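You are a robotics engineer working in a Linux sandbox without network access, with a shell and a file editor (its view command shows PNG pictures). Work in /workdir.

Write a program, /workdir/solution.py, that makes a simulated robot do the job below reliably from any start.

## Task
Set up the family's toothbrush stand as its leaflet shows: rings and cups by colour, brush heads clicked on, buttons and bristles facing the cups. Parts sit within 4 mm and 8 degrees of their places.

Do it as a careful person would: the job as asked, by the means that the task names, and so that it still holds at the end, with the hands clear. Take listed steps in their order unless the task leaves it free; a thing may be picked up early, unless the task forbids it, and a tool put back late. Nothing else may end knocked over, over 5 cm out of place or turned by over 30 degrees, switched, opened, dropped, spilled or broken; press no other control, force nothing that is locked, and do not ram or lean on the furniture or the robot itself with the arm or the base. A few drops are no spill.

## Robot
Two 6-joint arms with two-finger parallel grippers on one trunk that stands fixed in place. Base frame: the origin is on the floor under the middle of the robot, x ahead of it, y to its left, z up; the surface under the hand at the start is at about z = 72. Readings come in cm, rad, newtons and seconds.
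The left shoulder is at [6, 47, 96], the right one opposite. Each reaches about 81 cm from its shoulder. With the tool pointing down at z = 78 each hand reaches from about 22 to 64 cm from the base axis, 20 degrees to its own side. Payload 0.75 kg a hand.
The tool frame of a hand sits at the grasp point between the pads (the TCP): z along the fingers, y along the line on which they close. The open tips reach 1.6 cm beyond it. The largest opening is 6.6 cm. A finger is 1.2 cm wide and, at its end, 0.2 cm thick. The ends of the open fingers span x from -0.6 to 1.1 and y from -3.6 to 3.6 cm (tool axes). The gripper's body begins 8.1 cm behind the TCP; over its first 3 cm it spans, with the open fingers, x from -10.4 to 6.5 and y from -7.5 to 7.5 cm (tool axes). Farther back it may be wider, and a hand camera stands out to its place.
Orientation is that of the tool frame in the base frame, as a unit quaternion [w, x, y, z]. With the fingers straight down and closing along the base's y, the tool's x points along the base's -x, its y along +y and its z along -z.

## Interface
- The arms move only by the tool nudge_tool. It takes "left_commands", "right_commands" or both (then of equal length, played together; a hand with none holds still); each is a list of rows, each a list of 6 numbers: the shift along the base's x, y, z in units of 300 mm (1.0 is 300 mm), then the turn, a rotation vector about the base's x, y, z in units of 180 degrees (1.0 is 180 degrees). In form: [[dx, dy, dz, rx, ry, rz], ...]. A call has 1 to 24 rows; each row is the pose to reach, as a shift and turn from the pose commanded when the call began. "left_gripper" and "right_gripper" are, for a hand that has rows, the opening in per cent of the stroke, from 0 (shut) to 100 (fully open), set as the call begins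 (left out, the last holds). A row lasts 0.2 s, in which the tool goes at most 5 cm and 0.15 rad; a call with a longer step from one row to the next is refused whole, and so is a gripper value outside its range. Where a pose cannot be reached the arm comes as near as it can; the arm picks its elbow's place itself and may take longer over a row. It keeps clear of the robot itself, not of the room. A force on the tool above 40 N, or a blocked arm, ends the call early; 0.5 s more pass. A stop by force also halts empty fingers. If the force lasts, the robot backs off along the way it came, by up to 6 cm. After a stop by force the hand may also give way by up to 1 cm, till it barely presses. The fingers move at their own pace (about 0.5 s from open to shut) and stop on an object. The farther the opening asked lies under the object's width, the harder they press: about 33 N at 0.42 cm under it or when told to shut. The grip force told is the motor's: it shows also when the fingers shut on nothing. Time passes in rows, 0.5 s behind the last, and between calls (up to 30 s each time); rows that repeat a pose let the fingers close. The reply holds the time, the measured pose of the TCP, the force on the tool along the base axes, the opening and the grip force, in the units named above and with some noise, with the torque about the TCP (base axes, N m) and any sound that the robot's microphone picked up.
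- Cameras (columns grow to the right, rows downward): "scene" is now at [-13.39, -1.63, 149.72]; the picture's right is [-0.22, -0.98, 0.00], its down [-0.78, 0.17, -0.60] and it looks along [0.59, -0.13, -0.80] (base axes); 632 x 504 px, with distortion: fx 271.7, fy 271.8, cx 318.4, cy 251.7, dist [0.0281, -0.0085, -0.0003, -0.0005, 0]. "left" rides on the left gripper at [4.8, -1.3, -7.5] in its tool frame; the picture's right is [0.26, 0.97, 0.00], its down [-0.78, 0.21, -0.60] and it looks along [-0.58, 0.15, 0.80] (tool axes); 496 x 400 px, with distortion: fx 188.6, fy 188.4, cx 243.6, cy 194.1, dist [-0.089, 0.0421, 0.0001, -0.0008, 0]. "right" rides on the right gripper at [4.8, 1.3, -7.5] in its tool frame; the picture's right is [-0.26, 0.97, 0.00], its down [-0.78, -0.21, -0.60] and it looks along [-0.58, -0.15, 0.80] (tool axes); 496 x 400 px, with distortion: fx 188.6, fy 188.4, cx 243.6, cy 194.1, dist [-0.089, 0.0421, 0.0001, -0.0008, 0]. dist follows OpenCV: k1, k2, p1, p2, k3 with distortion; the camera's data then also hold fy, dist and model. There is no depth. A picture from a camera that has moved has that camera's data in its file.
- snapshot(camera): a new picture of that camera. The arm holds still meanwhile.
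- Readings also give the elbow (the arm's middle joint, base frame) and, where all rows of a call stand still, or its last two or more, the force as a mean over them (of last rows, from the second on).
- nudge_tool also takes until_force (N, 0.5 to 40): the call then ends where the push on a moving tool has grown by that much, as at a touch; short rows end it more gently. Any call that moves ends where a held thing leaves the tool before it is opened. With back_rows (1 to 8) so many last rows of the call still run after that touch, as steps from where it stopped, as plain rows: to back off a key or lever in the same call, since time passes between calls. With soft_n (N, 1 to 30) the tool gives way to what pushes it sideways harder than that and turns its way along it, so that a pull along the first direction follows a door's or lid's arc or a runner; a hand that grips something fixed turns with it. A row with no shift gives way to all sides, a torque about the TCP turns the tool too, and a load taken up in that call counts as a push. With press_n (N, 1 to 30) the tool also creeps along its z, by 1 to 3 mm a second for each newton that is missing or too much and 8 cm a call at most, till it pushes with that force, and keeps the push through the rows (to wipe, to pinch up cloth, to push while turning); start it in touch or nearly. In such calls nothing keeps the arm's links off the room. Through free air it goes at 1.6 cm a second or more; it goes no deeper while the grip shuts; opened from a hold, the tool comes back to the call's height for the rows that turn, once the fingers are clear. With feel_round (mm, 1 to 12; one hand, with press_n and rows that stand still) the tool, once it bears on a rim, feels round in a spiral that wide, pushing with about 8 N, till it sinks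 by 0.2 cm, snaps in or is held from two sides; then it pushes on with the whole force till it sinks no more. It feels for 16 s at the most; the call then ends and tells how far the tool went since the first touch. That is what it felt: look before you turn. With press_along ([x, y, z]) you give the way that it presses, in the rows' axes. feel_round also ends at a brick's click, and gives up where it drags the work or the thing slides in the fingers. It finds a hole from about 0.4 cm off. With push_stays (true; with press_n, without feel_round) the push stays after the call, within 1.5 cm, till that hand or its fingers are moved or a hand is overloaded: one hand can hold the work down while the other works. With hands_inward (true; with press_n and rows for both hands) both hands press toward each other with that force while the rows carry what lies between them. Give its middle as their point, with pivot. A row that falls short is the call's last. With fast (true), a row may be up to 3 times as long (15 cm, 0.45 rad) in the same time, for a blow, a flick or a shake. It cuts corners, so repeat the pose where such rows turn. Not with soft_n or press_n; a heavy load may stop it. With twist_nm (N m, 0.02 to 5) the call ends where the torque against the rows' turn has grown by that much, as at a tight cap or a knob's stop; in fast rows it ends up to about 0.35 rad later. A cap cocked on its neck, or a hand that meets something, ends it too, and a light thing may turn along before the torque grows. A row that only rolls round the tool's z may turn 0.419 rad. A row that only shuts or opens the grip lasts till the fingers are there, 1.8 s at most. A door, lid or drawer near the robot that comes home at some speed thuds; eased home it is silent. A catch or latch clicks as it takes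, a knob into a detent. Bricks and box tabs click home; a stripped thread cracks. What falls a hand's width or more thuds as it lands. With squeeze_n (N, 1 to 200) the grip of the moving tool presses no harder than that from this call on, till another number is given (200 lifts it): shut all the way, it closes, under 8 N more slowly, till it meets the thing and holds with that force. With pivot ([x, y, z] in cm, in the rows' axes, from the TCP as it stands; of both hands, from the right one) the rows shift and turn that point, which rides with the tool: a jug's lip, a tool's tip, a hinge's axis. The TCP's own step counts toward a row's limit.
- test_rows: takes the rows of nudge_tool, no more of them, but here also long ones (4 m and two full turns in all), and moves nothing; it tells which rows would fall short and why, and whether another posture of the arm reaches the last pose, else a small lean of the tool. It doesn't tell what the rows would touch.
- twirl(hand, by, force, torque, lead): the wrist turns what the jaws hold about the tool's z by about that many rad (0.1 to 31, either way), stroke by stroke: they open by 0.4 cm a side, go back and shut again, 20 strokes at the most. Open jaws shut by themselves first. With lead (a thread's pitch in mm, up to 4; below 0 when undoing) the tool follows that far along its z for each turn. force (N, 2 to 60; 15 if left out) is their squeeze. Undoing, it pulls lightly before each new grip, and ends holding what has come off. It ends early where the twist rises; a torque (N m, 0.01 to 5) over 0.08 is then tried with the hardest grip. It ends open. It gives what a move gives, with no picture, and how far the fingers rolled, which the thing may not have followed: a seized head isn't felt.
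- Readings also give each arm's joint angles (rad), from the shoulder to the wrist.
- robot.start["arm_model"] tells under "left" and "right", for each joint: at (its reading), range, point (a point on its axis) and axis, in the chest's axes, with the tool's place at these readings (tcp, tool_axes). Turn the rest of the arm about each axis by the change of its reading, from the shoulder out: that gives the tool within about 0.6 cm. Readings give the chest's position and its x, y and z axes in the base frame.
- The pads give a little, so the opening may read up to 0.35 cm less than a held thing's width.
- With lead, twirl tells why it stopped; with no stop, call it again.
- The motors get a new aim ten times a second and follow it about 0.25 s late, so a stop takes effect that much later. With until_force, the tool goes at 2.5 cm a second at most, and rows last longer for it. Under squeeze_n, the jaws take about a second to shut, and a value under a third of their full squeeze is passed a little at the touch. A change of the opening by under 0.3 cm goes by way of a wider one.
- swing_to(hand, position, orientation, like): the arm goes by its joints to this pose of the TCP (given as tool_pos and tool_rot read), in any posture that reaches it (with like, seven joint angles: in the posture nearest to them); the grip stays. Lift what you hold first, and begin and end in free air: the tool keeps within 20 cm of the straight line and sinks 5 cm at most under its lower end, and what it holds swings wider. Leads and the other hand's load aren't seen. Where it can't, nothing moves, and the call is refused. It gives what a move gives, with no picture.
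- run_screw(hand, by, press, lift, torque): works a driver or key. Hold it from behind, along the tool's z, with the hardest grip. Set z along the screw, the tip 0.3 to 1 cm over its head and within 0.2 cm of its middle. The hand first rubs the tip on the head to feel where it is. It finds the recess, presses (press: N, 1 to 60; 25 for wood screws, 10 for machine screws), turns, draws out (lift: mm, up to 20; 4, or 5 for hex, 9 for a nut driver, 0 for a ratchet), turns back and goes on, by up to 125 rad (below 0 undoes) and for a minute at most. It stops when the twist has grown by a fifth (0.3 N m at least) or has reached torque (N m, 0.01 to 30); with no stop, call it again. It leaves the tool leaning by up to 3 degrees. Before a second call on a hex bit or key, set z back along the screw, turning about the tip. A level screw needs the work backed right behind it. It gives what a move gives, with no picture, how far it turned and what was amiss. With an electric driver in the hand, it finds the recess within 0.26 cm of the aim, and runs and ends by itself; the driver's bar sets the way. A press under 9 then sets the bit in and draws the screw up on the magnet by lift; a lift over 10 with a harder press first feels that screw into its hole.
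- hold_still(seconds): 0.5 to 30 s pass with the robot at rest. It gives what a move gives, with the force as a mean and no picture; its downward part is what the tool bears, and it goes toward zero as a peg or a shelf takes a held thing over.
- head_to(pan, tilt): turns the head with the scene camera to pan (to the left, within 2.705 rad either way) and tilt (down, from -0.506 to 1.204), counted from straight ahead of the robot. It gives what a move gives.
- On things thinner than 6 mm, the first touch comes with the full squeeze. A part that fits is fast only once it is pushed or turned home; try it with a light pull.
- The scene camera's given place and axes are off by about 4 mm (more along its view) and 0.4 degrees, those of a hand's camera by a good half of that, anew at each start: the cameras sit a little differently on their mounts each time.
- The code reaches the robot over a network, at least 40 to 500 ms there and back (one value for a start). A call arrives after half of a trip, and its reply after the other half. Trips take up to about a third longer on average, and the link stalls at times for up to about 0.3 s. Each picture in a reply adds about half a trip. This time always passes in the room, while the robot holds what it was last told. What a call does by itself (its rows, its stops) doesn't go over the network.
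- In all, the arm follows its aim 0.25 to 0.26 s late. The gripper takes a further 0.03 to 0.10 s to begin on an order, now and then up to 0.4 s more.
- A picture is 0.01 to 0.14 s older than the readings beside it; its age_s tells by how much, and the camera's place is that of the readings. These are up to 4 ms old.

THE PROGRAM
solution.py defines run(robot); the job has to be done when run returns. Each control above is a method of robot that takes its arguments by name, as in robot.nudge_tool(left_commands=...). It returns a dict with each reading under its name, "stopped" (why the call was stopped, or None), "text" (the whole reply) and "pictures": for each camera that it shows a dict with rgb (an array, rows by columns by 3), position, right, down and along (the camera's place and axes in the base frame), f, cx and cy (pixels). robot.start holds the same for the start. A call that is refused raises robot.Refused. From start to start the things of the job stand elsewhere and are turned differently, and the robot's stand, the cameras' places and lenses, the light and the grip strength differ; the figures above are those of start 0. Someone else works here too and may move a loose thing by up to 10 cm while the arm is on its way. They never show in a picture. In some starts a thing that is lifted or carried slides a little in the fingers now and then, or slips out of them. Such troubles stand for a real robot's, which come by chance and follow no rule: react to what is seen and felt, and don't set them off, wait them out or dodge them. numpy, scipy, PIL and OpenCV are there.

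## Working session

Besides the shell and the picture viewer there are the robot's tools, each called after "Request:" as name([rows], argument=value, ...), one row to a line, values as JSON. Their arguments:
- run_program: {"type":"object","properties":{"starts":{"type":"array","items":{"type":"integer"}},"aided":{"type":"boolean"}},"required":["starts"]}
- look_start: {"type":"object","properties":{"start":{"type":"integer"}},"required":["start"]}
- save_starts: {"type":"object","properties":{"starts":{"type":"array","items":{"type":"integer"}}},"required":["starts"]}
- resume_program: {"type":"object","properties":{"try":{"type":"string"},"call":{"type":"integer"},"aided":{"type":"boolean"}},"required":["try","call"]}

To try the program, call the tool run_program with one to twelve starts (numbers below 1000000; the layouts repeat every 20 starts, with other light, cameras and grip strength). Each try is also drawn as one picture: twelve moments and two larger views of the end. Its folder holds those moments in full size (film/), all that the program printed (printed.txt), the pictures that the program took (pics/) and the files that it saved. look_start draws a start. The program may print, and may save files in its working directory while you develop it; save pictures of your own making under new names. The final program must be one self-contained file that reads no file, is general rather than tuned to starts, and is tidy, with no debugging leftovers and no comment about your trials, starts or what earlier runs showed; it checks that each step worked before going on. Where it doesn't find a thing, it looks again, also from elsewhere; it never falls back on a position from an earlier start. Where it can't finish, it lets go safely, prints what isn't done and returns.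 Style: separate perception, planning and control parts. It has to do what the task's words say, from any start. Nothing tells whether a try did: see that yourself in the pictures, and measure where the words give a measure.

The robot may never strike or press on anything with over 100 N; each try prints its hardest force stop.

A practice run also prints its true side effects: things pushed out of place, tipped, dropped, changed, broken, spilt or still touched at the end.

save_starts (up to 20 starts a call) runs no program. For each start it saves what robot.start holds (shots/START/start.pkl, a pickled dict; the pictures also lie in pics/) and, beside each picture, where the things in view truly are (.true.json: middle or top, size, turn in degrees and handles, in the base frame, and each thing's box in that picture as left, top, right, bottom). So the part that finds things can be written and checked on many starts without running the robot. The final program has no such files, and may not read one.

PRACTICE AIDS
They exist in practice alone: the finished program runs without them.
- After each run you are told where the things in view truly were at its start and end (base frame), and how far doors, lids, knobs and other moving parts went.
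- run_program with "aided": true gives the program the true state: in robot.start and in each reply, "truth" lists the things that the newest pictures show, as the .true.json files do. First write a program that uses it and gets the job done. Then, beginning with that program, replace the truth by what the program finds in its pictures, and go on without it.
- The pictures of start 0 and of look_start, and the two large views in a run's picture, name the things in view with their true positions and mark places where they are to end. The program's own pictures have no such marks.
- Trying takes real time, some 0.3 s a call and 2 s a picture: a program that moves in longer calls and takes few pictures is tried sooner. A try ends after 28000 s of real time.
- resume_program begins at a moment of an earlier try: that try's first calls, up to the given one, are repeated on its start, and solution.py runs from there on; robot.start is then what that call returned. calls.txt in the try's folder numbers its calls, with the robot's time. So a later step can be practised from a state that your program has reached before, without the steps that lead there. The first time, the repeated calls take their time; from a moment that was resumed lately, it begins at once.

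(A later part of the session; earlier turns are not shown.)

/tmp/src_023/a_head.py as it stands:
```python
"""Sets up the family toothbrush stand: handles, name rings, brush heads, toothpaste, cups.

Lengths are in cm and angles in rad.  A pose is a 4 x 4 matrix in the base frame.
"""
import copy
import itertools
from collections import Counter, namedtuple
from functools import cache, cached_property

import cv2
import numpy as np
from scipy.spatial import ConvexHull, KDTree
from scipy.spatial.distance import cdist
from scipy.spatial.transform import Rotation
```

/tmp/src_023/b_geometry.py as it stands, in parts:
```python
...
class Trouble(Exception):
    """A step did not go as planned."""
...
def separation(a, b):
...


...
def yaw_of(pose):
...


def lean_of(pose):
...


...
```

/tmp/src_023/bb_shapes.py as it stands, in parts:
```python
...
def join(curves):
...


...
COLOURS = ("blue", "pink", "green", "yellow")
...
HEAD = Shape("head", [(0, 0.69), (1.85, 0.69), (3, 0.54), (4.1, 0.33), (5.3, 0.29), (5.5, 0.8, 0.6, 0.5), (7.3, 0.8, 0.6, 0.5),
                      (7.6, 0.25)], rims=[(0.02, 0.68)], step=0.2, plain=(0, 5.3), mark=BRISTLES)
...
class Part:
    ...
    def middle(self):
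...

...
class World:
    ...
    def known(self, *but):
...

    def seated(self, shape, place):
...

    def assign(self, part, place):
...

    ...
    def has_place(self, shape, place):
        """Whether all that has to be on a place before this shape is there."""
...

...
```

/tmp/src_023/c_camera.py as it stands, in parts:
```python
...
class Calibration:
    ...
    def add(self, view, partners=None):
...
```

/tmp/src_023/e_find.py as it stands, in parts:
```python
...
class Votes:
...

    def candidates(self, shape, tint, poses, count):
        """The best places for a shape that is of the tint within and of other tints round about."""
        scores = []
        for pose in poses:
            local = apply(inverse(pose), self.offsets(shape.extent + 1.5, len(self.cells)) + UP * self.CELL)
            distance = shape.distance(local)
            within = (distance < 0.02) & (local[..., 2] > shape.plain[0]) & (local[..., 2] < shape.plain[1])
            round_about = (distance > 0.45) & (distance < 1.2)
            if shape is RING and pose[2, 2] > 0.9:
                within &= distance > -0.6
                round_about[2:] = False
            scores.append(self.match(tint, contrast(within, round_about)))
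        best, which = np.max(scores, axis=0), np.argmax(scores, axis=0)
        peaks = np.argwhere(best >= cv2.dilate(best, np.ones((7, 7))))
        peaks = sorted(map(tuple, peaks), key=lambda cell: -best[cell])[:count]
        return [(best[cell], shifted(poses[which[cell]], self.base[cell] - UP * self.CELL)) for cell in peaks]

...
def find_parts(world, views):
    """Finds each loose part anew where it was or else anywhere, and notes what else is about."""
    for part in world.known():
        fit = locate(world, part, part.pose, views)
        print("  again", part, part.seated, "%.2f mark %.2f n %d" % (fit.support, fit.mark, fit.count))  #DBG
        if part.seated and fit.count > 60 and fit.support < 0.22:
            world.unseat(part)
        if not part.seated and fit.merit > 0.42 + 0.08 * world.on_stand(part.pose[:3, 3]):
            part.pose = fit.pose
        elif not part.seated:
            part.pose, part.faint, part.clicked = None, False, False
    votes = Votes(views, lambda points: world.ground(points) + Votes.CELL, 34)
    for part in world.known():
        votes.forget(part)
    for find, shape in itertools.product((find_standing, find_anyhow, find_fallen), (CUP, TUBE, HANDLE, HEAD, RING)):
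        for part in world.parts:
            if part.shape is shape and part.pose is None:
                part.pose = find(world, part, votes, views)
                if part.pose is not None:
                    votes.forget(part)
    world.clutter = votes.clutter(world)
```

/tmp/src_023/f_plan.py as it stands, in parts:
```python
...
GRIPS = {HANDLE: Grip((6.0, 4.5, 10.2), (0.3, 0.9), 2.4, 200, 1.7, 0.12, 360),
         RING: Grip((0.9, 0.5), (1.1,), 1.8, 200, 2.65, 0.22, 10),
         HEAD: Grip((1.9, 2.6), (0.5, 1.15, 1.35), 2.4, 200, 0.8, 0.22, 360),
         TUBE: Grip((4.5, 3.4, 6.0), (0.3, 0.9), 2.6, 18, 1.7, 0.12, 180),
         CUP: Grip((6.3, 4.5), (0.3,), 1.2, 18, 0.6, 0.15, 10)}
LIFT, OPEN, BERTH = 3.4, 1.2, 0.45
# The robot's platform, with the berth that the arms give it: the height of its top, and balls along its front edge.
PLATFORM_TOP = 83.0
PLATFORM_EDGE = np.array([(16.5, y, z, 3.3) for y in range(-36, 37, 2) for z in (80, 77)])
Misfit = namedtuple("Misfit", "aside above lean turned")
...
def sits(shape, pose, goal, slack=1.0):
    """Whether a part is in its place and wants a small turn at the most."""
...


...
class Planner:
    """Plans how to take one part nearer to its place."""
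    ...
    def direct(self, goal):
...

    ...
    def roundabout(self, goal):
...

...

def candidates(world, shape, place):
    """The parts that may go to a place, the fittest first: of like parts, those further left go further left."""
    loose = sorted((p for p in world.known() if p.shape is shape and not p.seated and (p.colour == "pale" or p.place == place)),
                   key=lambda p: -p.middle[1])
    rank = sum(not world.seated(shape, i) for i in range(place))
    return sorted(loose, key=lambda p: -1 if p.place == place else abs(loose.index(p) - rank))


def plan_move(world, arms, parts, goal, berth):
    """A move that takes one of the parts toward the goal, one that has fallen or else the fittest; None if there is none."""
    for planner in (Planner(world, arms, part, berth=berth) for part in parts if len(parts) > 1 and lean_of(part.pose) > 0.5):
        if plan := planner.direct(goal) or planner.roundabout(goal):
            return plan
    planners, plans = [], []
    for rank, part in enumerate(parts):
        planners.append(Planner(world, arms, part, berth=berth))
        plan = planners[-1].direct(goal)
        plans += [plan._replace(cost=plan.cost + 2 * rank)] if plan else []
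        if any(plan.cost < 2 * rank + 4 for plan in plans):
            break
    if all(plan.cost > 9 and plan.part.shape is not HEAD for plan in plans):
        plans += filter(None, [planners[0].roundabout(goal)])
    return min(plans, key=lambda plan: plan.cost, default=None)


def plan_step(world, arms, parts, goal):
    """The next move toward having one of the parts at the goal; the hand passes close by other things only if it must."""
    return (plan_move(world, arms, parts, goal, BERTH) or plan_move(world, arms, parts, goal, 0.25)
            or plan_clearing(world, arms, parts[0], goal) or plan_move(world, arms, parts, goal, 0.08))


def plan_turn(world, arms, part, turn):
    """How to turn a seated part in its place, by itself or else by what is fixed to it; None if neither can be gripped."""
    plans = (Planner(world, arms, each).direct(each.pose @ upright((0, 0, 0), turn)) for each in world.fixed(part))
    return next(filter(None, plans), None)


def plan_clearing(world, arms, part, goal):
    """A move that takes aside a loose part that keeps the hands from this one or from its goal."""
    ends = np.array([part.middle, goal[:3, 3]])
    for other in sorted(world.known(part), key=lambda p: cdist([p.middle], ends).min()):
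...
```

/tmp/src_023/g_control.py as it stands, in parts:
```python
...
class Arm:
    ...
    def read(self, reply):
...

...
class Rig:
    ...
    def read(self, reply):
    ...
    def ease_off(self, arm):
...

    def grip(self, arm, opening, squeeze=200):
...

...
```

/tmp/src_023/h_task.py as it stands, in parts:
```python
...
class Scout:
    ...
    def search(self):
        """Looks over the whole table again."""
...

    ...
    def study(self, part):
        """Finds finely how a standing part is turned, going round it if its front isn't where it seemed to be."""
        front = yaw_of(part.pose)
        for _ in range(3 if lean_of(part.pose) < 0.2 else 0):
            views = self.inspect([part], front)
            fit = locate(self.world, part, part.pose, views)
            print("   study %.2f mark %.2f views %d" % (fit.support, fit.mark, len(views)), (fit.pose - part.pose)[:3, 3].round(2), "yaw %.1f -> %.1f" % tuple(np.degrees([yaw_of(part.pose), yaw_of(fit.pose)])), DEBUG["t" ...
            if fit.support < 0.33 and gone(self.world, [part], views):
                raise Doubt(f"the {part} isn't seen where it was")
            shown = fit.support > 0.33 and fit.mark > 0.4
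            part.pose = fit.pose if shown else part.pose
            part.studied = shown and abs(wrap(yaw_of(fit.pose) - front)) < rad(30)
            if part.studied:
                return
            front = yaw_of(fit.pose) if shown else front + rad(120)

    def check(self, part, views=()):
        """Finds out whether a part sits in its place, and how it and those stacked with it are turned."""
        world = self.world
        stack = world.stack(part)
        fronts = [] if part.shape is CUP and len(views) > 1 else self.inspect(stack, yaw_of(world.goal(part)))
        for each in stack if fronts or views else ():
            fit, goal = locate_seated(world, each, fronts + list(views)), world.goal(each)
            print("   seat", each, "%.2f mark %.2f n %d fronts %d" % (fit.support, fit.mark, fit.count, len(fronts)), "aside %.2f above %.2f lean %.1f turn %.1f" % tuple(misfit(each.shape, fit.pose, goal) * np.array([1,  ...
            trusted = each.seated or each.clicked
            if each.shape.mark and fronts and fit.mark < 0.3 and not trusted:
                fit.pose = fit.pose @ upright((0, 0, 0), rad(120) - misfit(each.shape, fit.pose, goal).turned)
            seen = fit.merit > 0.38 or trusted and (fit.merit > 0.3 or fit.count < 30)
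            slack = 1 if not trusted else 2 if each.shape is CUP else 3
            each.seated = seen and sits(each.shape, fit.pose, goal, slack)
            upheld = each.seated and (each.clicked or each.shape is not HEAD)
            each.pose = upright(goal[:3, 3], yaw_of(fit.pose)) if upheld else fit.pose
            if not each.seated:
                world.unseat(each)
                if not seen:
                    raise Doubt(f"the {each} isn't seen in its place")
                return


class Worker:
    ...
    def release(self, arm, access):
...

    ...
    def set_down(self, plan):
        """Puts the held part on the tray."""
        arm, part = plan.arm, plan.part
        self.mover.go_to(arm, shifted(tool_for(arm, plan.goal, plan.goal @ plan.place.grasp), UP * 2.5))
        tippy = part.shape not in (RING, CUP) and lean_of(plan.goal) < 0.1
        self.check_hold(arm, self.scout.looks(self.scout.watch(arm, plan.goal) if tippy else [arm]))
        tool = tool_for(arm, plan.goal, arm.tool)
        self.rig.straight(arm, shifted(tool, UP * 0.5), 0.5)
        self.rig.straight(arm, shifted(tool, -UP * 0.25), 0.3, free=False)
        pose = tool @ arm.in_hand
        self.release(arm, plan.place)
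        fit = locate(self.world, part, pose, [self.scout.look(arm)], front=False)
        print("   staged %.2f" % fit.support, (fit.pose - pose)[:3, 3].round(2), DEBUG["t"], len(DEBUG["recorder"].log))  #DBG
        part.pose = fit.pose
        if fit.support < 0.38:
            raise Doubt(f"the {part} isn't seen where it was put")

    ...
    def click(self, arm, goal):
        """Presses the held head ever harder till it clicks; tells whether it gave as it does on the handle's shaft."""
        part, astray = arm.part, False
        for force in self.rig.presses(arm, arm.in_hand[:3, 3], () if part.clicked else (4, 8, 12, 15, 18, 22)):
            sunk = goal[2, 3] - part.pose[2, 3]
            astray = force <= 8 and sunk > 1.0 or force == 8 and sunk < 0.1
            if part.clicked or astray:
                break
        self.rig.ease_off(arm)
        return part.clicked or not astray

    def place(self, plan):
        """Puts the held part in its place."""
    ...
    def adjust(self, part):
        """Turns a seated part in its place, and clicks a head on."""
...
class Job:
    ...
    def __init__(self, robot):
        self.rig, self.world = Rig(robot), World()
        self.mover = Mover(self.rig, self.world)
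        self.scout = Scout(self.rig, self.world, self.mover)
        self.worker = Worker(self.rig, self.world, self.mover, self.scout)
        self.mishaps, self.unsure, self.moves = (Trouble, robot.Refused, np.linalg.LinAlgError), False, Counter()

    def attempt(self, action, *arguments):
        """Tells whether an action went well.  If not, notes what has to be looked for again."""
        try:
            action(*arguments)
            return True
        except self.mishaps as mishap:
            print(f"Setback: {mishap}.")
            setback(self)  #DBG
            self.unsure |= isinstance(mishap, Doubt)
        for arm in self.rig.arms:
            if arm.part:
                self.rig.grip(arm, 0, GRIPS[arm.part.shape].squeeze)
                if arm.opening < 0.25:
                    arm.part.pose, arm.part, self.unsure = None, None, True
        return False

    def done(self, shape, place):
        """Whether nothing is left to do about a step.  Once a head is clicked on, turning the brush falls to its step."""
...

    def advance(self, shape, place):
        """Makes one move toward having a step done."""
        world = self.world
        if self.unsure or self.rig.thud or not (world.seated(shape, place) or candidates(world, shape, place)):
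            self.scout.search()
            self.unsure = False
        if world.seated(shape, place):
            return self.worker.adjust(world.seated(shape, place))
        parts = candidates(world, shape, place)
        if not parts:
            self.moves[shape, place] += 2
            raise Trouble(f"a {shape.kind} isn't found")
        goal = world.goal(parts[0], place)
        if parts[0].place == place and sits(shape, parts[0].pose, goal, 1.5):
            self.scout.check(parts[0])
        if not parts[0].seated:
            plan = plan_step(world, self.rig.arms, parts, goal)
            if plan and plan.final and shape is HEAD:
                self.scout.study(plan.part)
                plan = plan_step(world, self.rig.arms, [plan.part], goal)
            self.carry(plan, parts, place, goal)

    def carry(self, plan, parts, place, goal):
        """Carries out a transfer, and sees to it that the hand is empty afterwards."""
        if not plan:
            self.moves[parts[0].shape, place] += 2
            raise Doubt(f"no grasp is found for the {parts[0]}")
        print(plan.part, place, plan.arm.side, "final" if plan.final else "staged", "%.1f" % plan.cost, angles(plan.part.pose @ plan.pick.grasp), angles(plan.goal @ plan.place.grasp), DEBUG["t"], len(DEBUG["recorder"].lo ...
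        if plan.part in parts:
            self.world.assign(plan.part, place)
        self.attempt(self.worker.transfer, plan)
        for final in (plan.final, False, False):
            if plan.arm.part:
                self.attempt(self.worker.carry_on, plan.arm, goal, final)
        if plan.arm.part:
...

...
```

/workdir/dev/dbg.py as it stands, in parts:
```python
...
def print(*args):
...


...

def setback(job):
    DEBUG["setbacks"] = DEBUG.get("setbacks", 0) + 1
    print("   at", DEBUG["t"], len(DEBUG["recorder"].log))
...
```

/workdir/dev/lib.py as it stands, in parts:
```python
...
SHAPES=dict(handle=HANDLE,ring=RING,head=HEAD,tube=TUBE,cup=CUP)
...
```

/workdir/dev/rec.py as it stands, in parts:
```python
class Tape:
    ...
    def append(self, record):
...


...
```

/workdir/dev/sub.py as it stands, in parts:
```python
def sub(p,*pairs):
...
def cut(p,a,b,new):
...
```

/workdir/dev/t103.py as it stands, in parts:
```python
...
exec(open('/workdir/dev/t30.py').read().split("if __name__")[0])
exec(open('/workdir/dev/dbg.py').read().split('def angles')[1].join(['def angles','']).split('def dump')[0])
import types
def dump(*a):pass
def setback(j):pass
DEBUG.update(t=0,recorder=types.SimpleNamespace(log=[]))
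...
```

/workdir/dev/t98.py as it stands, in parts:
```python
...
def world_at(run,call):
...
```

View /tmp/a.png

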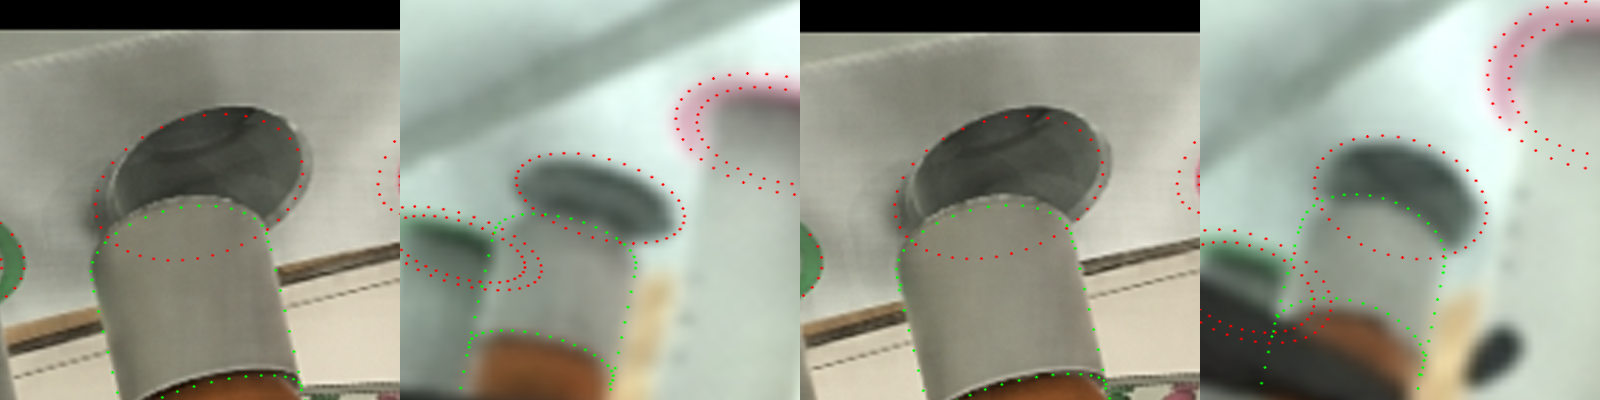

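```bash
cd /workdir; grep -h "study" runs/023_*/log.txt | awk '{printf "%s %s %s | %s -> %s ;  ", $2,$4,$6, $(NF-4),$(NF-2)} NR%3==0{print ""}'; echo; grep -n "class Stand" -A 75 src/bb_shapes.py; grep -n "def triangulate" -A 40 src/d_fit.py; cat dev/t121.py; cat dev/t122.py; cat dev/t123.py
```

```text
0.59 0.79 2 | -158.7 -> -160.9 ;  0.54 0.76 2 | -149.2 -> -129.2 ;  0.60 0.71 2 | 160.2 -> 150.9 ;  
0.49 0.88 2 | 165.3 -> 170.8 ;  0.65 0.83 2 | -156.1 -> -160.8 ;  0.48 0.72 2 | 159.3 -> 147.1 ;  
0.65 0.74 2 | -137.0 -> -128.9 ;  0.45 0.89 2 | 170.2 -> 170.4 ;  0.74 0.81 2 | -169.3 -> -162.0 ;  
0.69 0.73 2 | 158.3 -> 148.1 ;  0.66 0.84 2 | 162.5 -> 149.0 ;  0.71 0.57 2 | -137.7 -> -131.2 ;  
0.58 0.67 2 | 159.9 -> 171.0 ;  0.65 0.81 2 | -156.1 -> -162.4 ;  0.67 0.54 2 | -130.3 -> -131.0 ;  
0.53 0.83 2 | 155.3 -> 170.2 ;  0.64 0.81 2 | -167.3 -> -160.3 ;  0.60 0.55 2 | -139.4 -> -132.6 ;  
0.40 0.85 2 | 162.5 -> 171.6 ;  0.46 0.74 2 | 157.3 -> -179.3 ;  0.66 0.82 2 | -158.2 -> -161.3 ;  
0.59 0.73 2 | 150.6 -> 152.1 ;  0.69 0.64 2 | -138.0 -> -129.6 ;  0.56 0.75 2 | 170.8 -> 173.0 ;  
0.70 0.79 2 | -162.4 -> -160.0 ;  0.71 0.71 2 | -152.6 -> -129.6 ;  0.57 0.84 2 | 171.1 -> 170.4 ;  
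0.51 0.70 2 | 153.3 -> 148.3 ;  0.57 0.83 2 | -169.4 -> -162.2 ;  0.59 0.72 2 | -151.9 -> -131.8 ;  
0.56 0.85 2 | 163.4 -> 147.3 ;  0.53 0.87 2 | 167.5 -> 171.0 ;  0.58 0.79 2 | -163.3 -> -160.5 ;  
0.57 0.72 2 | -145.0 -> -131.0 ;  0.57 0.62 2 | 140.9 -> 149.2 ;  0.49 0.84 2 | 174.4 -> 168.7 ;  
0.58 0.79 2 | -161.0 -> -160.8 ;  0.54 0.77 2 | 155.6 -> 150.2 ;  0.66 0.80 2 | -135.5 -> -130.4 ;  
0.56 0.90 2 | 170.1 -> 170.1 ;  
149:class Stand:
150-    """The stand, with its origin at the mouth of the middle socket and the cups' wells toward -x."""
151-
152-    PLACES = (12.35, 5.15, -5.15, -12.35)
153-    RIM, SOCKET_FLOOR, DECK, WELL_FLOOR, TRAY, TABLE = 0.15, -1.7, -1.0, -1.6, -2.3, -3.2
154-    FRONT, LABELS, WELLS, STEP, BACK, HALF_WIDTH = -11.3, -10.0, -6.4, -2.9, 2.8, 16.0
155-    middle = np.array([-3.0, 0, 0])
156-
157-    def __init__(self):
158-        curves = [circle((0, 0, 0), 1.77)]
159-        for y in self.PLACES:
160-            curves += [circle((0, y, 0), 1.57), circle((0, y, 0), 1.96), circle((self.WELLS, y, self.DECK), 2.5)]
161-            corners = [(self.LABELS + 0.6 * a, y + 2.2 * b, self.DECK) for a, b in ((1, 1), (1, -1), (-1, -1), (-1, 1))]
162-            curves += [line(a, b, 8) for a, b in zip(corners, corners[1:] + corners)]
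163-        self.creases = join(curves)
164-
165-    def top(self, points, margin=0.0):
166-        x, inside = points[..., 0], np.abs(points[..., 1]) < self.HALF_WIDTH + margin
167-        inside &= (x > self.FRONT - margin) & (x < self.BACK + margin)
168-        return np.where(inside, np.where(x > self.STEP - margin, 0, self.DECK), -np.inf)
169-
170-    def edges(self, eye):
171-        return self.creases
172-
173-    def socket(self, place):
174-        """The stand with no edges but those of one handle's socket."""
175-        part, near = copy.copy(self), np.linalg.norm(self.creases[0] - (0, self.PLACES[place], 0), axis=1) < 3
176-        part.creases = [each[near] for each in self.creases]
177-        return part
178-
179-
180-COLOURS = ("blue", "pink", "green", "yellow")
181-STAND = Stand()
182-SHOULDER, NECK_TOP, CLICK, CAP = 11.8, 12.7, 0.9, 2.5
183-BUTTON = Mark([(1.15, 1.28, -0.02, 8.3, 0.5)], [(-1.1, 1.1, 0, 8.3, 1.2)], (0.95, 1.0, 0.8), darkness, 0.08)
184-BRISTLES = Mark([(0.2, 1.04, y, z, 0.15) for y in (-0.3, 0, 0.3) for z in (6.2, 6.9)],
185-                [(0.2, 1.04, y, 6.55, 0.15) for y in (-0.3, 0, 0.3)] + [(0.2, 1.04, y, z, 0.15) for y in (-0.15, 0.15) for z in (5.85, 7.25)]
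186-                + [(-0.3, 0.2, 0, z, 0.6) for z in (5.95, 6.5, 7)], (1.7, 1.5, 0), blueness, 0.4)
187-HANDLE = Shape("handle", [(0, 1.27), (8, 1.27), (10.4, 1.245), (SHOULDER - 0.1, 1.19), (SHOULDER, 1.15), (SHOULDER + 0.01, 0.69),
188-                          (NECK_TOP - 0.1, 0.69), (NECK_TOP, 0.55), (NECK_TOP + 0.01, 0.18), (14.4, 0.18)],
189-               rims=[(0.03, 1.26), (SHOULDER - 0.03, 1.19), (SHOULDER + 0.02, 0.69), (NECK_TOP - 0.03, 0.63)], mark=BUTTON)
190-RING = Shape("ring", [(0, 1.16), (0.9, 1.16)], rims=[(0.02, 1.15), (0.88, 1.15), (0.8, 0.72)],
191-             bore=[(0, 0.72), (0.8, 0.72), (0.9, 0.82)], step=0.2)
192-HEAD = Shape("head", [(0, 0.69), (1.85, 0.69), (3, 0.54), (4.1, 0.33), (5.3, 0.29), (5.5, 0.8, 0.6, 0.5), (7.3, 0.8, 0.6, 0.5),
193-                      (7.6, 0.25)], rims=[(0.02, 0.68)], step=0.2, plain=(0, 5.3), mark=BRISTLES)
194-TUBE = Shape("tube", [(0, 1.5), (CAP, 1.5), (4, 1.42, 1.56, 0), (8, 0.92, 1.9, 0), (12.7, 0.1, 2.25, 0)],
195-             rims=[(0.02, 1.49), (CAP, 1.5)], seams=[((0, -2.1, 12.7), (0, 2.1, 12.7), 16)], step=0.35, plain=(CAP, 12.7))
196-CUP = Shape("cup", [(0, 2.25), (7.8, 2.9)], rims=[(0.02, 2.24), (7.77, 2.9), (7.8, 2.72)],
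197-            bore=[(0.3, -1), (0.31, 2.1), (7.8, 2.72)], step=0.3)
198-
199-
200-class Hand:
201-    """The gripper at a pose, as convex pieces."""
202-
203-    FINGER = [[(x, y, 1.55) for x in (-0.12, 0.87) for y in (0, 0.15)]
204-              + [(1.45, 0, -1.2), (-0.65, 0, -1.2), (2.05, 0.35, -4.1), (1.95, 2.35, -3.9), (-1.6, 0.5, -6.1), (-1.6, 2.5, -6.1)],
205-              [(x, y, z) for x, z in ((2, -4), (2.5, -4.5), (2.7, -5.1), (2.5, -5.7), (2, -6.1), (-1, -6)) for y in (0.45, 2.5)],
206-              [(x, y, z) for x in (-1.5, 2) for y in (0.6, 2.65) for z in (-6, -8.5)]]
207-    PAD = [(x, y, z) for x in (-0.6, 0.9) for y in (0, 0.25) for z in (1.55, -1.2)]
208-    BODY = [((-3.2, 2.7), (-7.5, 7.5), (-8.1, -12)), ((-3.5, 3.5), (-4, 4), (-12, -16)),
209-            ((-12.4, -3), (-2.5, 2.5), (-9, -15)), ((2.7, 6.5), (-3, 3), (-7.3, -10.5))]
210-
211-    def __init__(self, tool, opening):
212-        self.tool, self.back = tool, inverse(tool)
213-        self.planes, self.firsts, corners = self.pieces(round(opening, 1))
214-        self.corners, self.opening = apply(tool, corners), opening
215-
216-    def balls(self):
217-        """Balls (x, y, z, radius) that cover the hand."""
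218-        balls = [(0.3, side * (self.opening / 2 + y), z, r) for side in (-1, 1) for y, z, r in ((0.3, 0, 1.6), (1, -3, 2.3), (1.5, -6.5, 3))]
219-        balls = np.array(balls + [(0, y, -10, 4.3) for y in (-5, 0, 5)] + [(4.6, 0, -9, 3.9), (-6, 0, -12, 4.5), (-10, 0, -12, 4.5), (0, 0, -15, 4.5)])
220-        return np.c_[apply(self.tool, balls[:, :3]), balls[:, 3]]
221-
222-    @classmethod
223-    def fingers(cls, opening, more=()):
224-        return [(np.array(piece) + [0, opening / 2, 0]) * [1, side, 1] for piece in cls.FINGER + list(more) for side in (-1, 1)]
147:def triangulate(shape, pose, views, doubts, point, screens):
148-    """Seeks a shape in each view by itself.  Gives the shift of it that suits them best, and the views aligned on that."""
149-    sights = []
150-    for view, doubt in zip(views, doubts):
151-        ray = unit(point - view.position)
152-        across = unit(np.cross(ray, UP))
153-        columns = freedom((0.3, 0.3, 0.1), 0, np.c_[across, np.cross(ray, across), ray])
154-        near, far = (Fit(shape, pose, [view.moved(0, 0.001)], columns, screens=screens, search=wide) for wide in (False, True))
155-        fit = far if far.support > near.support + 0.04 else near
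156-        sights.append((np.eye(3) - np.outer(ray, ray), (fit.pose - pose)[:3, 3] * (fit.count > 40 and fit.support > 0.3), doubt ** -2))
157-    shift = np.linalg.solve(np.eye(3) / 0.25 ** 2 + sum(flat * weight for flat, _, weight in sights),
158-                            sum(flat @ offset * weight for flat, offset, weight in sights))
159-    return shift, [view.moved(flat @ (shift - offset), 0.02) for view, (flat, offset, _) in zip(views, sights)]
160-
161-
162-def bearing_of(view, pose):
163-    """How far to the side of a part's front a camera is."""
164-    eye = apply(inverse(pose), view.position)
165-    return np.arctan2(eye[1], eye[0])
166-
167-
168-def turn_to_mark(shape, pose, views, screens=(), reach=np.pi):
169-    """Turns a pose about its axis till the shape's mark lies as in the views; also gives how well it does.
170-
171-    The views that face the mark tell the turn most finely, and count most.
172-    """
173-    mark, patches, slides = shape.mark, [], np.arange(-shape.mark.slide, shape.mark.slide + 0.01, 0.08)
174-    for view in views:
175-        eye = apply(inverse(pose), view.position)
176-        pixel = np.linalg.norm(eye - mark.middle) / view.focal
177-        step = np.clip(0.65 * pixel, 0.05, 0.1)
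178-        across, upward = (step * np.arange(-int(half / step), int(half / step) + 1) for half in mark.window[:2])
179-        side = unit(np.cross(UP, eye - mark.middle))
180-        rise = np.cross(unit(eye - mark.middle), side)
181-        points = mark.middle + across[:, None] * side + upward[:, None, None] * rise + np.cross(side, UP) * mark.window[2]
182-        seen = view.sees(apply(pose, points).reshape(-1, 3), screens).reshape(points.shape[:2])
183-        if seen.mean() > 0.5:
184-            tone = np.clip(mark.tone(view.colours_at(apply(pose, points))), 0, 1)
185-            rolls = np.rint(slides * rise[2] / step).astype(int)
186-            weights, tones = (np.array([np.roll(x, -k, axis=0) for k in rolls]) for x in (seen * (step / (pixel + 0.05)) ** 2, tone))
187-            patches.append((eye, points, tones, weights, 0.6 * pixel / step))
exec(open('/workdir/dev/lib.py').read())
import os
real_print=print
def print(*a,**k):pass
old_goal=locate_goal
MARGIN=float(os.environ.get('M',0))
if 1:
    exec(open('/tmp/src_022/e_find.py').read().split('def locate_goal')[1].split('def locate_seated')[0].join(['def old_goal','']))
else: exec(open('/workdir/dev/new_goal.py').read())
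kinds=sys.argv[1].split(',');rows=[]
for f in sorted(glob.glob('/tmp/hov_*.pkl'))[int(sys.argv[2])::2]:
  for h in pickle.load(open(f,'rb')):
    col,kind,place,side,_=h['what'];place=int(place)
    if kind not in kinds or len(h['views'])<2:continue
    V=h['views'];d=h['dump']
    for v in V:v.rgb=cv2.imdecode(v.jpg,1)
    w=World();w.stand,w.tray,w.tray_size,w.clutter=d['stand'],d['tray'],d['tray_size'],d['clutter']
    for p,(pose,pl,seated) in zip(w.parts,d['parts']):p.pose,p.place,p.seated=pose,pl,seated
    sh=SHAPES[kind];part=Part(sh,col or 'pale',place=place);g=w.goal(part)
    n=int(h['run']);t0=[t['centre'] for t in truth(n) if 'handle' in t['name']][0]
    tg=np.array([t0[0]-.4-(6.2 if sh is CUP else 0),t0[1]-21+(0 if sh is TUBE else [12.3,5.15,-5.2,-12.3][place]),{HANDLE:73.5,TUBE:73.5,CUP:73.5,RING:85.3,HEAD:87.1}[sh]])
    T=[t for t in h['truth'] if shape_of(t['name']) is sh]
    t=min(T,key=lambda t:np.linalg.norm(t['centre']-tg-sh.middle-UP*2.5))
    if np.linalg.norm(t['centre']-tg-sh.middle-UP*2)>3:continue
    if sh in(RING,HEAD):
        H=min((t for t in h['truth'] if 'handle' in t['name']),key=lambda t:np.linalg.norm((t['centre']-tg)[:2]));
        if H['tilt']>0:continue
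        tg[:2]=H['centre'][:2]
    rel=np.array(t['centre'])-tg
    if sh is HEAD:rel[0]+=.22
    tool=V[0].tool;part.pose=upright(g[:3,3]+rel-sh.middle,rad(t['yaw']-90));w.parts.append(part)
    loc=apply(inverse(tool),part.pose[:3,3]+UP*np.clip(tool[2,3]-part.pose[2,3]-.3,0,sh.height));part.pose=shifted(part.pose,-tool[:3,1]*loc[1]);start=part.pose
    out=[]
    for fn in (old_goal,locate_goal):
        part.pose=start;t1=time.time();goal,A,_=fn(w,part,V);dt=time.time()-t1
        fit,_=locate_held(w,part,tool,inverse(tool)@start,A)
        e=(apply(fit.pose,sh.middle)-goal[:3,3]-rel)*10;out+=[*e,fit.support,*((goal-g)[:3,3]*10)]
    rows.append((h['run'],h['call'],kind,place,h['n'],out))
pickle.dump(rows,open('/tmp/rows%s.pkl'%sys.argv[2],'wb'))
import pickle,numpy as np,sys
np.set_printoptions(precision=2,suppress=True,linewidth=170)
R=sum((pickle.load(open('/tmp/rows%d.pkl'%i,'rb')) for i in (0,1)),[])
for k in dict.fromkeys(r[2] for r in R):
    X=np.array([r[5] for r in R if r[2]==k]);print(k,len(X))
    for name,Y in (('old',X[:,:4]),('new',X[:,7:11])):
        a=np.hypot(*(Y[:,:2]-np.median(Y[:,:2],axis=0)).T);print(' ',name,'median',np.median(Y,axis=0),'sd',Y.std(0),'>2mm',(a>2).sum(),'>3mm',(a>3).sum())
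    if len(sys.argv)>1:
      for r in R:
        x=np.array(r[5])
        if r[2]==k and np.hypot(*x[7:9])>float(sys.argv[1]):print('   ',r[:5],x[:4],x[7:11],x[11:])
exec(open('/workdir/dev/lib.py').read())
real_print=print
def print(*a,**k):pass
old_goal=locate_goal
if 1:
    exec(open('/tmp/src_022/e_find.py').read().split('def locate_goal')[1].split('def locate_seated')[0].join(['def old_goal','']))
else: exec(open('/workdir/dev/new_goal.py').read())
kinds=list(SHAPES);rows=[];ims=[];want=sys.argv[1:]
for f in sorted(glob.glob('/tmp/hov_*.pkl')):
  for h in pickle.load(open(f,'rb')):
    col,kind,place,side,_=h['what'];place=int(place)
    if kind not in kinds or len(h['views'])<2:continue
    if '%s/%d'%(h['run'],h['call']) not in want:continue
    V=h['views'];d=h['dump']
    for v in V:v.rgb=cv2.imdecode(v.jpg,1)
    w=World();w.stand,w.tray,w.tray_size,w.clutter=d['stand'],d['tray'],d['tray_size'],d['clutter']
    for p,(pose,pl,seated) in zip(w.parts,d['parts']):p.pose,p.place,p.seated=pose,pl,seated
    sh=SHAPES[kind];part=Part(sh,col or 'pale',place=place);g=w.goal(part)
    n=int(h['run']);t0=[t['centre'] for t in truth(n) if 'handle' in t['name']][0]
    tg=np.array([t0[0]-.4-(6.2 if sh is CUP else 0),t0[1]-21+(0 if sh is TUBE else [12.3,5.15,-5.2,-12.3][place]),{HANDLE:73.5,TUBE:73.5,CUP:73.5,RING:85.3,HEAD:87.1}[sh]])
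    T=[t for t in h['truth'] if shape_of(t['name']) is sh]
    t=min(T,key=lambda t:np.linalg.norm(t['centre']-tg-sh.middle-UP*2.5))
    if np.linalg.norm(t['centre']-tg-sh.middle-UP*2)>3:continue
    if sh in(RING,HEAD):
        H=min((t for t in h['truth'] if 'handle' in t['name']),key=lambda t:np.linalg.norm((t['centre']-tg)[:2]));
        if H['tilt']>0:continue
        tg[:2]=H['centre'][:2]
    rel=np.array(t['centre'])-tg
    if sh is HEAD:rel[0]+=.22
    tool=V[0].tool;part.pose=upright(g[:3,3]+rel-sh.middle,rad(t['yaw']-90));w.parts.append(part)
    loc=apply(inverse(tool),part.pose[:3,3]+UP*np.clip(tool[2,3]-part.pose[2,3]-.3,0,sh.height));part.pose=shifted(part.pose,-tool[:3,1]*loc[1]);start=part.pose
    out=[]
    for fn in (old_goal,locate_goal):
        part.pose=start;t1=time.time();goal,A,_=fn(w,part,V);dt=time.time()-t1
        fit,_=locate_held(w,part,tool,inverse(tool)@start,A)
        e=(apply(fit.pose,sh.middle)-goal[:3,3]-rel)*10;out+=[*e,fit.support,*((goal-g)[:3,3]*10)]
    for v in A:
        c=v.project(goal[:3,3]+UP*GRIPS[sh].depth);B=w.bearer(part);ims.append(overlay(v,[(B.shape if B else STAND,shifted(B.pose if B else w.stand,(goal-g)[:3,3])),(sh,fit.pose)],c,v.focal*(3 if B else 4.5)/np.linalg.norm(v.position-g[:3,3]),400))
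    real_print(h['run'],h['call'],np.round(out,1))
    rows.append((h['run'],h['call'],kind,place,h['n'],out))
ims+=[ims[0]*0]*(-len(ims)%4);cv2.imwrite('/tmp/a.png',np.vstack([np.hstack(ims[i:i+4]) for i in range(0,len(ims),4)]))
```

```bash
cd /workdir; export OMP_NUM_THREADS=1 OPENBLAS_NUM_THREADS=1
python3 - <<'E'
exec(open('/workdir/dev/sub.py').read())
sub('a_head.py',("from collections import Counter, namedtuple\n","from collections import Counter, namedtuple\nfrom contextlib import suppress\n"),
    ("from scipy.spatial import ConvexHull","from scipy.optimize import linear_sum_assignment\nfrom scipy.spatial import ConvexHull"))
sub('e_find.py',("part.pose, part.faint, part.clicked = None, False, False","part.pose, part.faint, part.clicked, part.studied = None, False, False, False"))
cut('f_plan.py','def candidates(','def plan_turn(','''def candidates(world, shape, place):
    """The loose parts that may go to a place, the nearest first; one that takes up the place leaves no choice."""
    loose = [p for p in world.known() if p.shape is shape and not p.seated and (p.colour == "pale" or p.place == place)]
    distances = {part: separation(part.pose, world.goal(part, place)) for part in loose}
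    loose.sort(key=distances.get)
    return loose[:1] if loose and distances[loose[0]] < 2 else loose


def regrets(world, planners, place):
    """For each of some like parts: how much harder the other places are to fill if it goes to this one."""
    shape = planners[0].shape
    later = [i for i in range(len(COLOURS)) if i != place and world.has_place(shape, i) and not world.seated(shape, i)]
    costs = np.full((len(planners), len(later) * (len(planners) > 1)), DETOUR[shape is HEAD])
    for row, column in np.ndindex(costs.shape):
        if plan := planners[row].direct(world.goal(planners[row].part, later[column])):
            costs[row, column] = min(plan.cost, costs[row, column])
    totals = np.array([rest[linear_sum_assignment(rest)].sum() for rest in (np.delete(costs, i, axis=0) for i in range(len(costs)))])
    return totals - totals.min()


def plan_move(world, arms, parts, place, berth):
    """A move that takes one of the parts toward a place, one that has fallen or else the fittest; None if there is none."""
    planners, goal = [Planner(world, arms, part, berth=berth) for part in parts], world.goal(parts[0], place)
    for planner in planners:
        if len(parts) > 1 and lean_of(planner.part.pose) > 0.5 and (plan := planner.direct(goal) or planner.roundabout(goal)):
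            return plan
    options = sorted(zip(regrets(world, planners, place), planners), key=lambda option: option[0])
    plans = [(plan.cost + regret, plan) for regret, planner in options if (plan := planner.direct(goal))]
    if all(plan.cost > 9 and plan.part.shape is not HEAD for _, plan in plans):
        detours = ((plan.cost + regret, plan) for regret, planner in options if (plan := planner.roundabout(goal)))
        plans += itertools.islice(detours, 1)
    return min(plans, key=lambda option: option[0])[1] if plans else None


def plan_step(world, arms, parts, place):
    """The next move toward having one of the parts in a place; the hand passes close by other things only if it must."""
    return (plan_move(world, arms, parts, place, BERTH) or plan_move(world, arms, parts, place, 0.25)
            or plan_clearing(world, arms, parts[0], world.goal(parts[0], place)) or plan_move(world, arms, parts, place, 0.08))


''')
sub('f_plan.py',("LIFT, OPEN, BERTH = 3.4, 1.2, 0.45\n","LIFT, OPEN, BERTH = 3.4, 1.2, 0.45\n# What it costs to stand a part on the tray on its way: any other part, and a head, which falls over easily.\nDETOUR = (11.0, 25.0)\n"))
sub('h_task.py',
 ("        front = yaw_of(part.pose)\n        for _ in range(3 if","        front, part.studied = yaw_of(part.pose), False\n        for _ in range(3 if"),
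 ("each.seated = seen and sits(each.shape, fit.pose, goal, slack)","each.seated = seen and (each.clicked or sits(each.shape, fit.pose, goal, slack))"),
 ("        pose = tool @ arm.in_hand\n        self.release(arm, plan.place)","        self.rig.ease_off(arm)\n        pose = tool @ arm.in_hand\n        self.release(arm, plan.place)"),
 ("self.mishaps, self.unsure, self.moves = (Trouble, robot.Refused, np.linalg.LinAlgError), False, Counter()","self.unsure, self.moves = False, Counter()"),
 ("        except self.mishaps as mishap:","        except Exception as mishap:"),
 ("            setback(self)  #DBG\n            self.unsure |= isinstance(mishap, Doubt)","            setback(self, mishap)  #DBG\n            self.unsure |= type(mishap) is not Trouble"),
 ("                self.rig.grip(arm, 0, GRIPS[arm.part.shape].squeeze)\n                if arm.opening < 0.25:\n                    arm.part.pose, arm.part, self.unsure = None, None, True",
  "                with suppress(Trouble):\n                    self.rig.grip(arm, 0, GRIPS[arm.part.shape].squeeze)\n                if arm.opening < 0.25:\n                    arm.part.pose, arm.part.studied, arm.part, self.unsure = None, False, None, True"),
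)
cut('h_task.py','    def advance(','    def carry(','''    def choose(self, parts, place):
        """Plans the next move for a place.  A head that is to go straight there is first looked at closely."""
        plan, looked_at = plan_step(self.world, self.rig.arms, parts, place), set()
        while plan and plan.final and plan.part.shape is HEAD and plan.part not in looked_at:
            looked_at.add(plan.part)
            self.scout.study(plan.part)
            plan = plan_step(self.world, self.rig.arms, parts, place)
        return plan

    def advance(self, shape, place):
        """Makes one move toward having a step done."""
        world = self.world
        if self.unsure or self.rig.thud or not (world.seated(shape, place) or candidates(world, shape, place)):
            self.scout.search()
            self.unsure = False
        if not world.has_place(shape, place) or self.done(shape, place):
            return
        if world.seated(shape, place):
            return self.worker.adjust(world.seated(shape, place))
        parts = candidates(world, shape, place)
        if not parts:
            self.moves[shape, place] += 2
            raise Trouble(f"a {shape.kind} isn't found")
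        goal = world.goal(parts[0], place)
        if sits(shape, parts[0].pose, goal, 1.5):
            world.assign(parts[0], place)
            self.scout.check(parts[0])
        if world.has_place(shape, place) and not parts[0].seated:
            self.carry(self.choose(parts, place), parts, place, goal)

''')
s=open('/workdir/dev/dbg.py').read()
s=s.replace('def setback(job):\n','def setback(job, mishap):\n    if not isinstance(mishap, Trouble):\n        import traceback\n        print(traceback.format_exc())\n    if isinstance(mishap, RuntimeError) and "dev cap" in str(mishap):\n        raise mishap\n')
open('/workdir/dev/dbg.py','w').write(s)
s=open('/workdir/dev/t103.py').read().replace("def setback(j):pass","def setback(j,m):\n    if not isinstance(m,Trouble):raise m")
open('/workdir/dev/t103.py','w').write(s)
E
cat dev/lib.py | head -60; cat build.py
```

```text
import glob,pickle,sys,time
sys.path.insert(0,'/workdir/dev')
for _f in sorted(glob.glob('/workdir/src/*.py')): exec(compile(open(_f).read(),_f,'exec'))
from mo import montage
DEBUG={}
np.set_printoptions(precision=3,suppress=True,linewidth=170)
def setup(st):
    chest=make_pose(st['chest position'],np.array(st['chest axes']).T)
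    chains={s:Chain(st['arm_model'][s],chest) for s in SIDES}
    eyes={s:Eye(st['pictures'][s],chains[s],chains[s].forward(np.array(st['arm_model'][s]['at'])[Chain.JOINTS])) for s in SIDES}
    eyes['scene']=Eye(st['pictures']['scene'])
    return chains,eyes
def old_views(path,eyes=None):
    L=pickle.load(open(path+'/log.pkl','rb'));V=[]
    for k,s,p,R,r in L:
        if k=='start':
            st=r;last=r;off=p
            if eyes is None: chains,eyes=setup(st)
        if k=='go':last=r
        if k=='snap':
            v=View(r['pictures'][s],eyes[s],None if s=='scene' else np.array(last[s+'_joint angles'])[Chain.JOINTS],last.get(s+'_opening'));v.side=s;V.append(v)
    for s in SIDES:
        W=[v for v in V if v.side==s]
        m=np.percentile([v.rgb.max(2) for v in W],70,axis=0)<85
        for v in W:v.blocked=m
    return st,off,eyes,V
def ortho(v,c,w,h,ppc=60,normal=None):
    """picture resampled on the vertical plane through c facing the camera; returns BGR with cm ticks"""
    c=np.array(c,float);d=v.position-c;d[2]=0;d=unit(d) if normal is None else np.array(normal,float);s=np.cross(UP,d)
    xs=(np.arange(int(w*ppc))-w*ppc/2)/ppc;zs=-(np.arange(int(h*ppc))-h*ppc/2)/ppc
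    P=c+xs[None,:,None]*s+zs[:,None,None]*UP
    uv=v.project(P).astype(np.float32);im=cv2.remap(v.rgb[...,::-1].copy(),uv[...,0],uv[...,1],cv2.INTER_CUBIC)
    for z in np.arange(np.ceil((c[2]-h/2)*2),(c[2]+h/2)*2)/2:
        y=int(round((c[2]+h/2-z)*ppc));cv2.line(im,(0,y),(12,y),(0,0,255))
        if z==int(z):cv2.putText(im,'%d'%z,(14,y+4),0,.4,(0,0,255))
    for x in np.arange(-int(w),int(w)+1)/2:
        u=int(round((x+w/2)*ppc));cv2.line(im,(u,im.shape[0]-(16 if x==0 else 8)),(u,im.shape[0]),(0,0,255))
    return im
def plan(v,c,w,h,ppc=30):
    c=np.array(c,float);ys=-(np.arange(int(w*ppc))-w*ppc/2)/ppc;xs=-(np.arange(int(h*ppc))-h*ppc/2)/ppc
    P=c+ys[None,:,None]*np.array([0,1,0])+xs[:,None,None]*np.array([1,0,0])
    uv=v.project(P).astype(np.float32);im=cv2.remap(v.rgb[...,::-1].copy(),uv[...,0],uv[...,1],cv2.INTER_CUBIC)
    k=1 if w<20 else 2 if w<50 else 5
    for x in np.arange(np.ceil((c[0]-h/2)/k),(c[0]+h/2)/k)*k:
        y=int(round((c[0]+h/2-x)*ppc));cv2.line(im,(0,y),(12,y),(0,0,255));cv2.putText(im,'%d'%x,(14,y+4),0,.4,(0,0,255))
    for x in np.arange(np.ceil((c[1]-w/2)/k),(c[1]+w/2)/k)*k:
        u=int(round((c[1]+w/2-x)*ppc));cv2.line(im,(u,0),(u,10),(0,0,255));cv2.putText(im,'%d'%x,(u-6,22),0,.4,(0,0,255))
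    return im
import json
def truth(n):
    f=glob.glob(f'/workdir/shots/{n%20}/pics/*scene*.true.json')[0]
    return json.load(open(f))['things']
def shape_of(name):
    return HANDLE if 'handle' in name else RING if 'ring' in name else CUP if 'cup' in name else TUBE if 'tube' in name else HEAD
def true_pose(t):
    s=shape_of(t['name']);return upright(np.array(t['centre'])-s.middle,rad(t['yaw']-90))
def overlay(v,items,centre=None,half=None,size=300,margin=1.25):
    """items: (shape,pose); crop around the first"""
    pts=[]
    for s,p in items:
import glob,sys,re
mode=sys.argv[1] if len(sys.argv)>1 else 'dev'
src=''.join(open(f).read() for f in sorted(glob.glob('/workdir/src/*.py')))
if mode=='final':
    src=''.join(l for l in src.splitlines(True) if '#DBG' not in l)
else:
    src+=open('/workdir/dev/dbg.py').read()
    if mode!='dev': src+=open(mode).read()
    src+=open('/workdir/dev/rec.py').read()
open('/workdir/solution.py','w').write(src);compile(src,'solution.py','exec');print(len(src.splitlines()),'lines')
```

```bash
cd /workdir; export OMP_NUM_THREADS=1 OPENBLAS_NUM_THREADS=1
python3 - <<'E'
exec(open('/workdir/dev/sub.py').read())
sub('h_task.py',("each.seated = seen and (each.clicked or sits(each.shape, fit.pose, goal, slack))","each.seated = each.clicked or seen and sits(each.shape, fit.pose, goal, slack)"),
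 ("        if sits(shape, parts[0].pose, goal, 1.5):","        if parts[0].clicked or sits(shape, parts[0].pose, goal, 1.5):"))
sub('f_plan.py',('''    loose = [p for p in world.known() if p.shape is shape and not p.seated and (p.colour == "pale" or p.place == place)]
''','''    loose = [p for p in world.known() if p.shape is shape and not p.seated and (p.place == place or p.colour == "pale" and not p.clicked)]
'''))
E
cat > dev/t128.py <<'E'
exec(open('/workdir/dev/t98.py').read().split("if __name__")[0])
import re
for run in sys.argv[2:]:
    sh=SHAPES[sys.argv[1]]
    T=open('runs/'+run+'/log.txt').read()
    ms=re.findall(r'^%s (\d) (\w+) (\w+) (\S+) .* (\d+)$'%sh.kind,T,re.M);call=int(ms[0][4])
    L,arms,head,w=world_at('runs/'+run,call);A=list(arms.values());t=time.time();out=[]
    for place in (1,2,0,3):
        P=candidates(w,sh,place);plan=plan_step(w,A,P,place)
        out.append('%d:%s y%.0f %s %.1f'%(place,plan.arm.side[0],plan.part.middle[1],'' if plan.final else 'STAGED',plan.cost))
        w.assign(plan.part,place);plan.part.pose=w.goal(plan.part,place);plan.part.seated=True
    print(run,' | '.join(out),'  was',' '.join('%s%s%s'%(m[1][0],m[3],'S'*(m[2]!='final')) for m in ms),'%.0fs'%(time.time()-t))
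E
(python3 dev/t128.py head 023_start126 023_start127 023_start125 023_start130 023_start132 022_start108 022_start115 > /tmp/o1 2>&1 &  python3 dev/t128.py handle 023_start126 023_start127 023_start125 023_start130 023_start132 023_start133 023_start129 023_start121 > /tmp/o2 2>&1; wait); cat /tmp/o1 /tmp/o2
```

```text
023_start126 1:l y0  1.9 | 2:l y8  3.0 | 0:l y21  4.6 | 3:l y14  3.7   was l0.2 l2.9 l2.2 l11.7S r7.2 r17.2S 7s
023_start127 1:l y10  1.0 | 2:l y3  7.6 | 0:l y17  13.6 | 3:r y-4  3.3   was l1.1 l8.1 l2.1 l8.6S r3.1 6s
023_start125 1:r y1  5.0 | 2:r y-20  3.9 | 0:l y-6  5.8 | 3:r y-13  2.2   was r6.9 r5.2 r5.1 l16.9 r2.1 4s
023_start130 1:l y-9  4.0 | 2:r y12  7.9 | 0:l y5  0.8 | 3:r y-2  1.1   was l1.2 l11.0 l3.7 r6.7 5s
023_start132 1:l y5  1.1 | 2:r y-9  1.9 | 0:l y12  1.7 | 3:r y-2  1.3   was l1.3 l10.6 l2.9 r1.2 2s
022_start108 1:l y9  1.2 | 2:l y2  9.1 | 0:l y16  18.4 | 3:r y-5  5.6   was l1.4 l10.1 l3.2 l7.8S r3.0 8s
022_start115 1:l y-5  6.1 | 2:l y9  5.2 | 0:l y16  3.4 | 3:r y2  9.6   was l1.2 l13.1 l5.0 l8.0S r3.7 5s
023_start126 1:l y37  0.5 | 2:r y-15  7.8 | 0:l y32  0.6 | 3:r y-10  3.7   was l1.5 l5.0 r5.3S l0.6 r3.6 3s
023_start127 1:l y32  1.5 | 2:r y-15  11.1 | 0:l y27  1.1 | 3:r y-20  4.1   was l3.3 l7.7 r8.0S l3.2 r4.1 2s
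023_start125 1:r y-31  4.7 | 2:r y-35  1.1 | 0:l y17  4.8 | 3:l y12 STAGED 3.1   was r8.7 r5.1 l4.8 l3.1S r0.6 2s
023_start130 1:l y27  1.1 | 2:r y-25  1.4 | 0:l y22  0.8 | 3:r y-20  1.1   was l2.6 r3.0 l0.6 l0.6 r0.9 2s
023_start132 1:l y27  1.4 | 2:r y-25  1.6 | 0:l y22  0.8 | 3:r y-20  1.2   was l3.2 r3.1 l0.6 r0.9 2s
023_start133 1:l y37  1.0 | 2:r y-15  5.8 | 0:l y32  0.6 | 3:r y-11  2.6   was l1.3 l4.7 r4.7S l1.2 r2.1 3s
023_start129 1:l y23  4.9 | 2:r y-30  2.8 | 0:l y18  2.6 | 3:r y-25  2.0   was l6.9 r4.2 l2.6 r1.8 2s
023_start121 1:l y28  1.3 | 2:r y-25  3.1 | 0:l y22  0.9 | 3:r y-20  1.4   was l3.2 r3.5 l0.6 r2.5 3s
```

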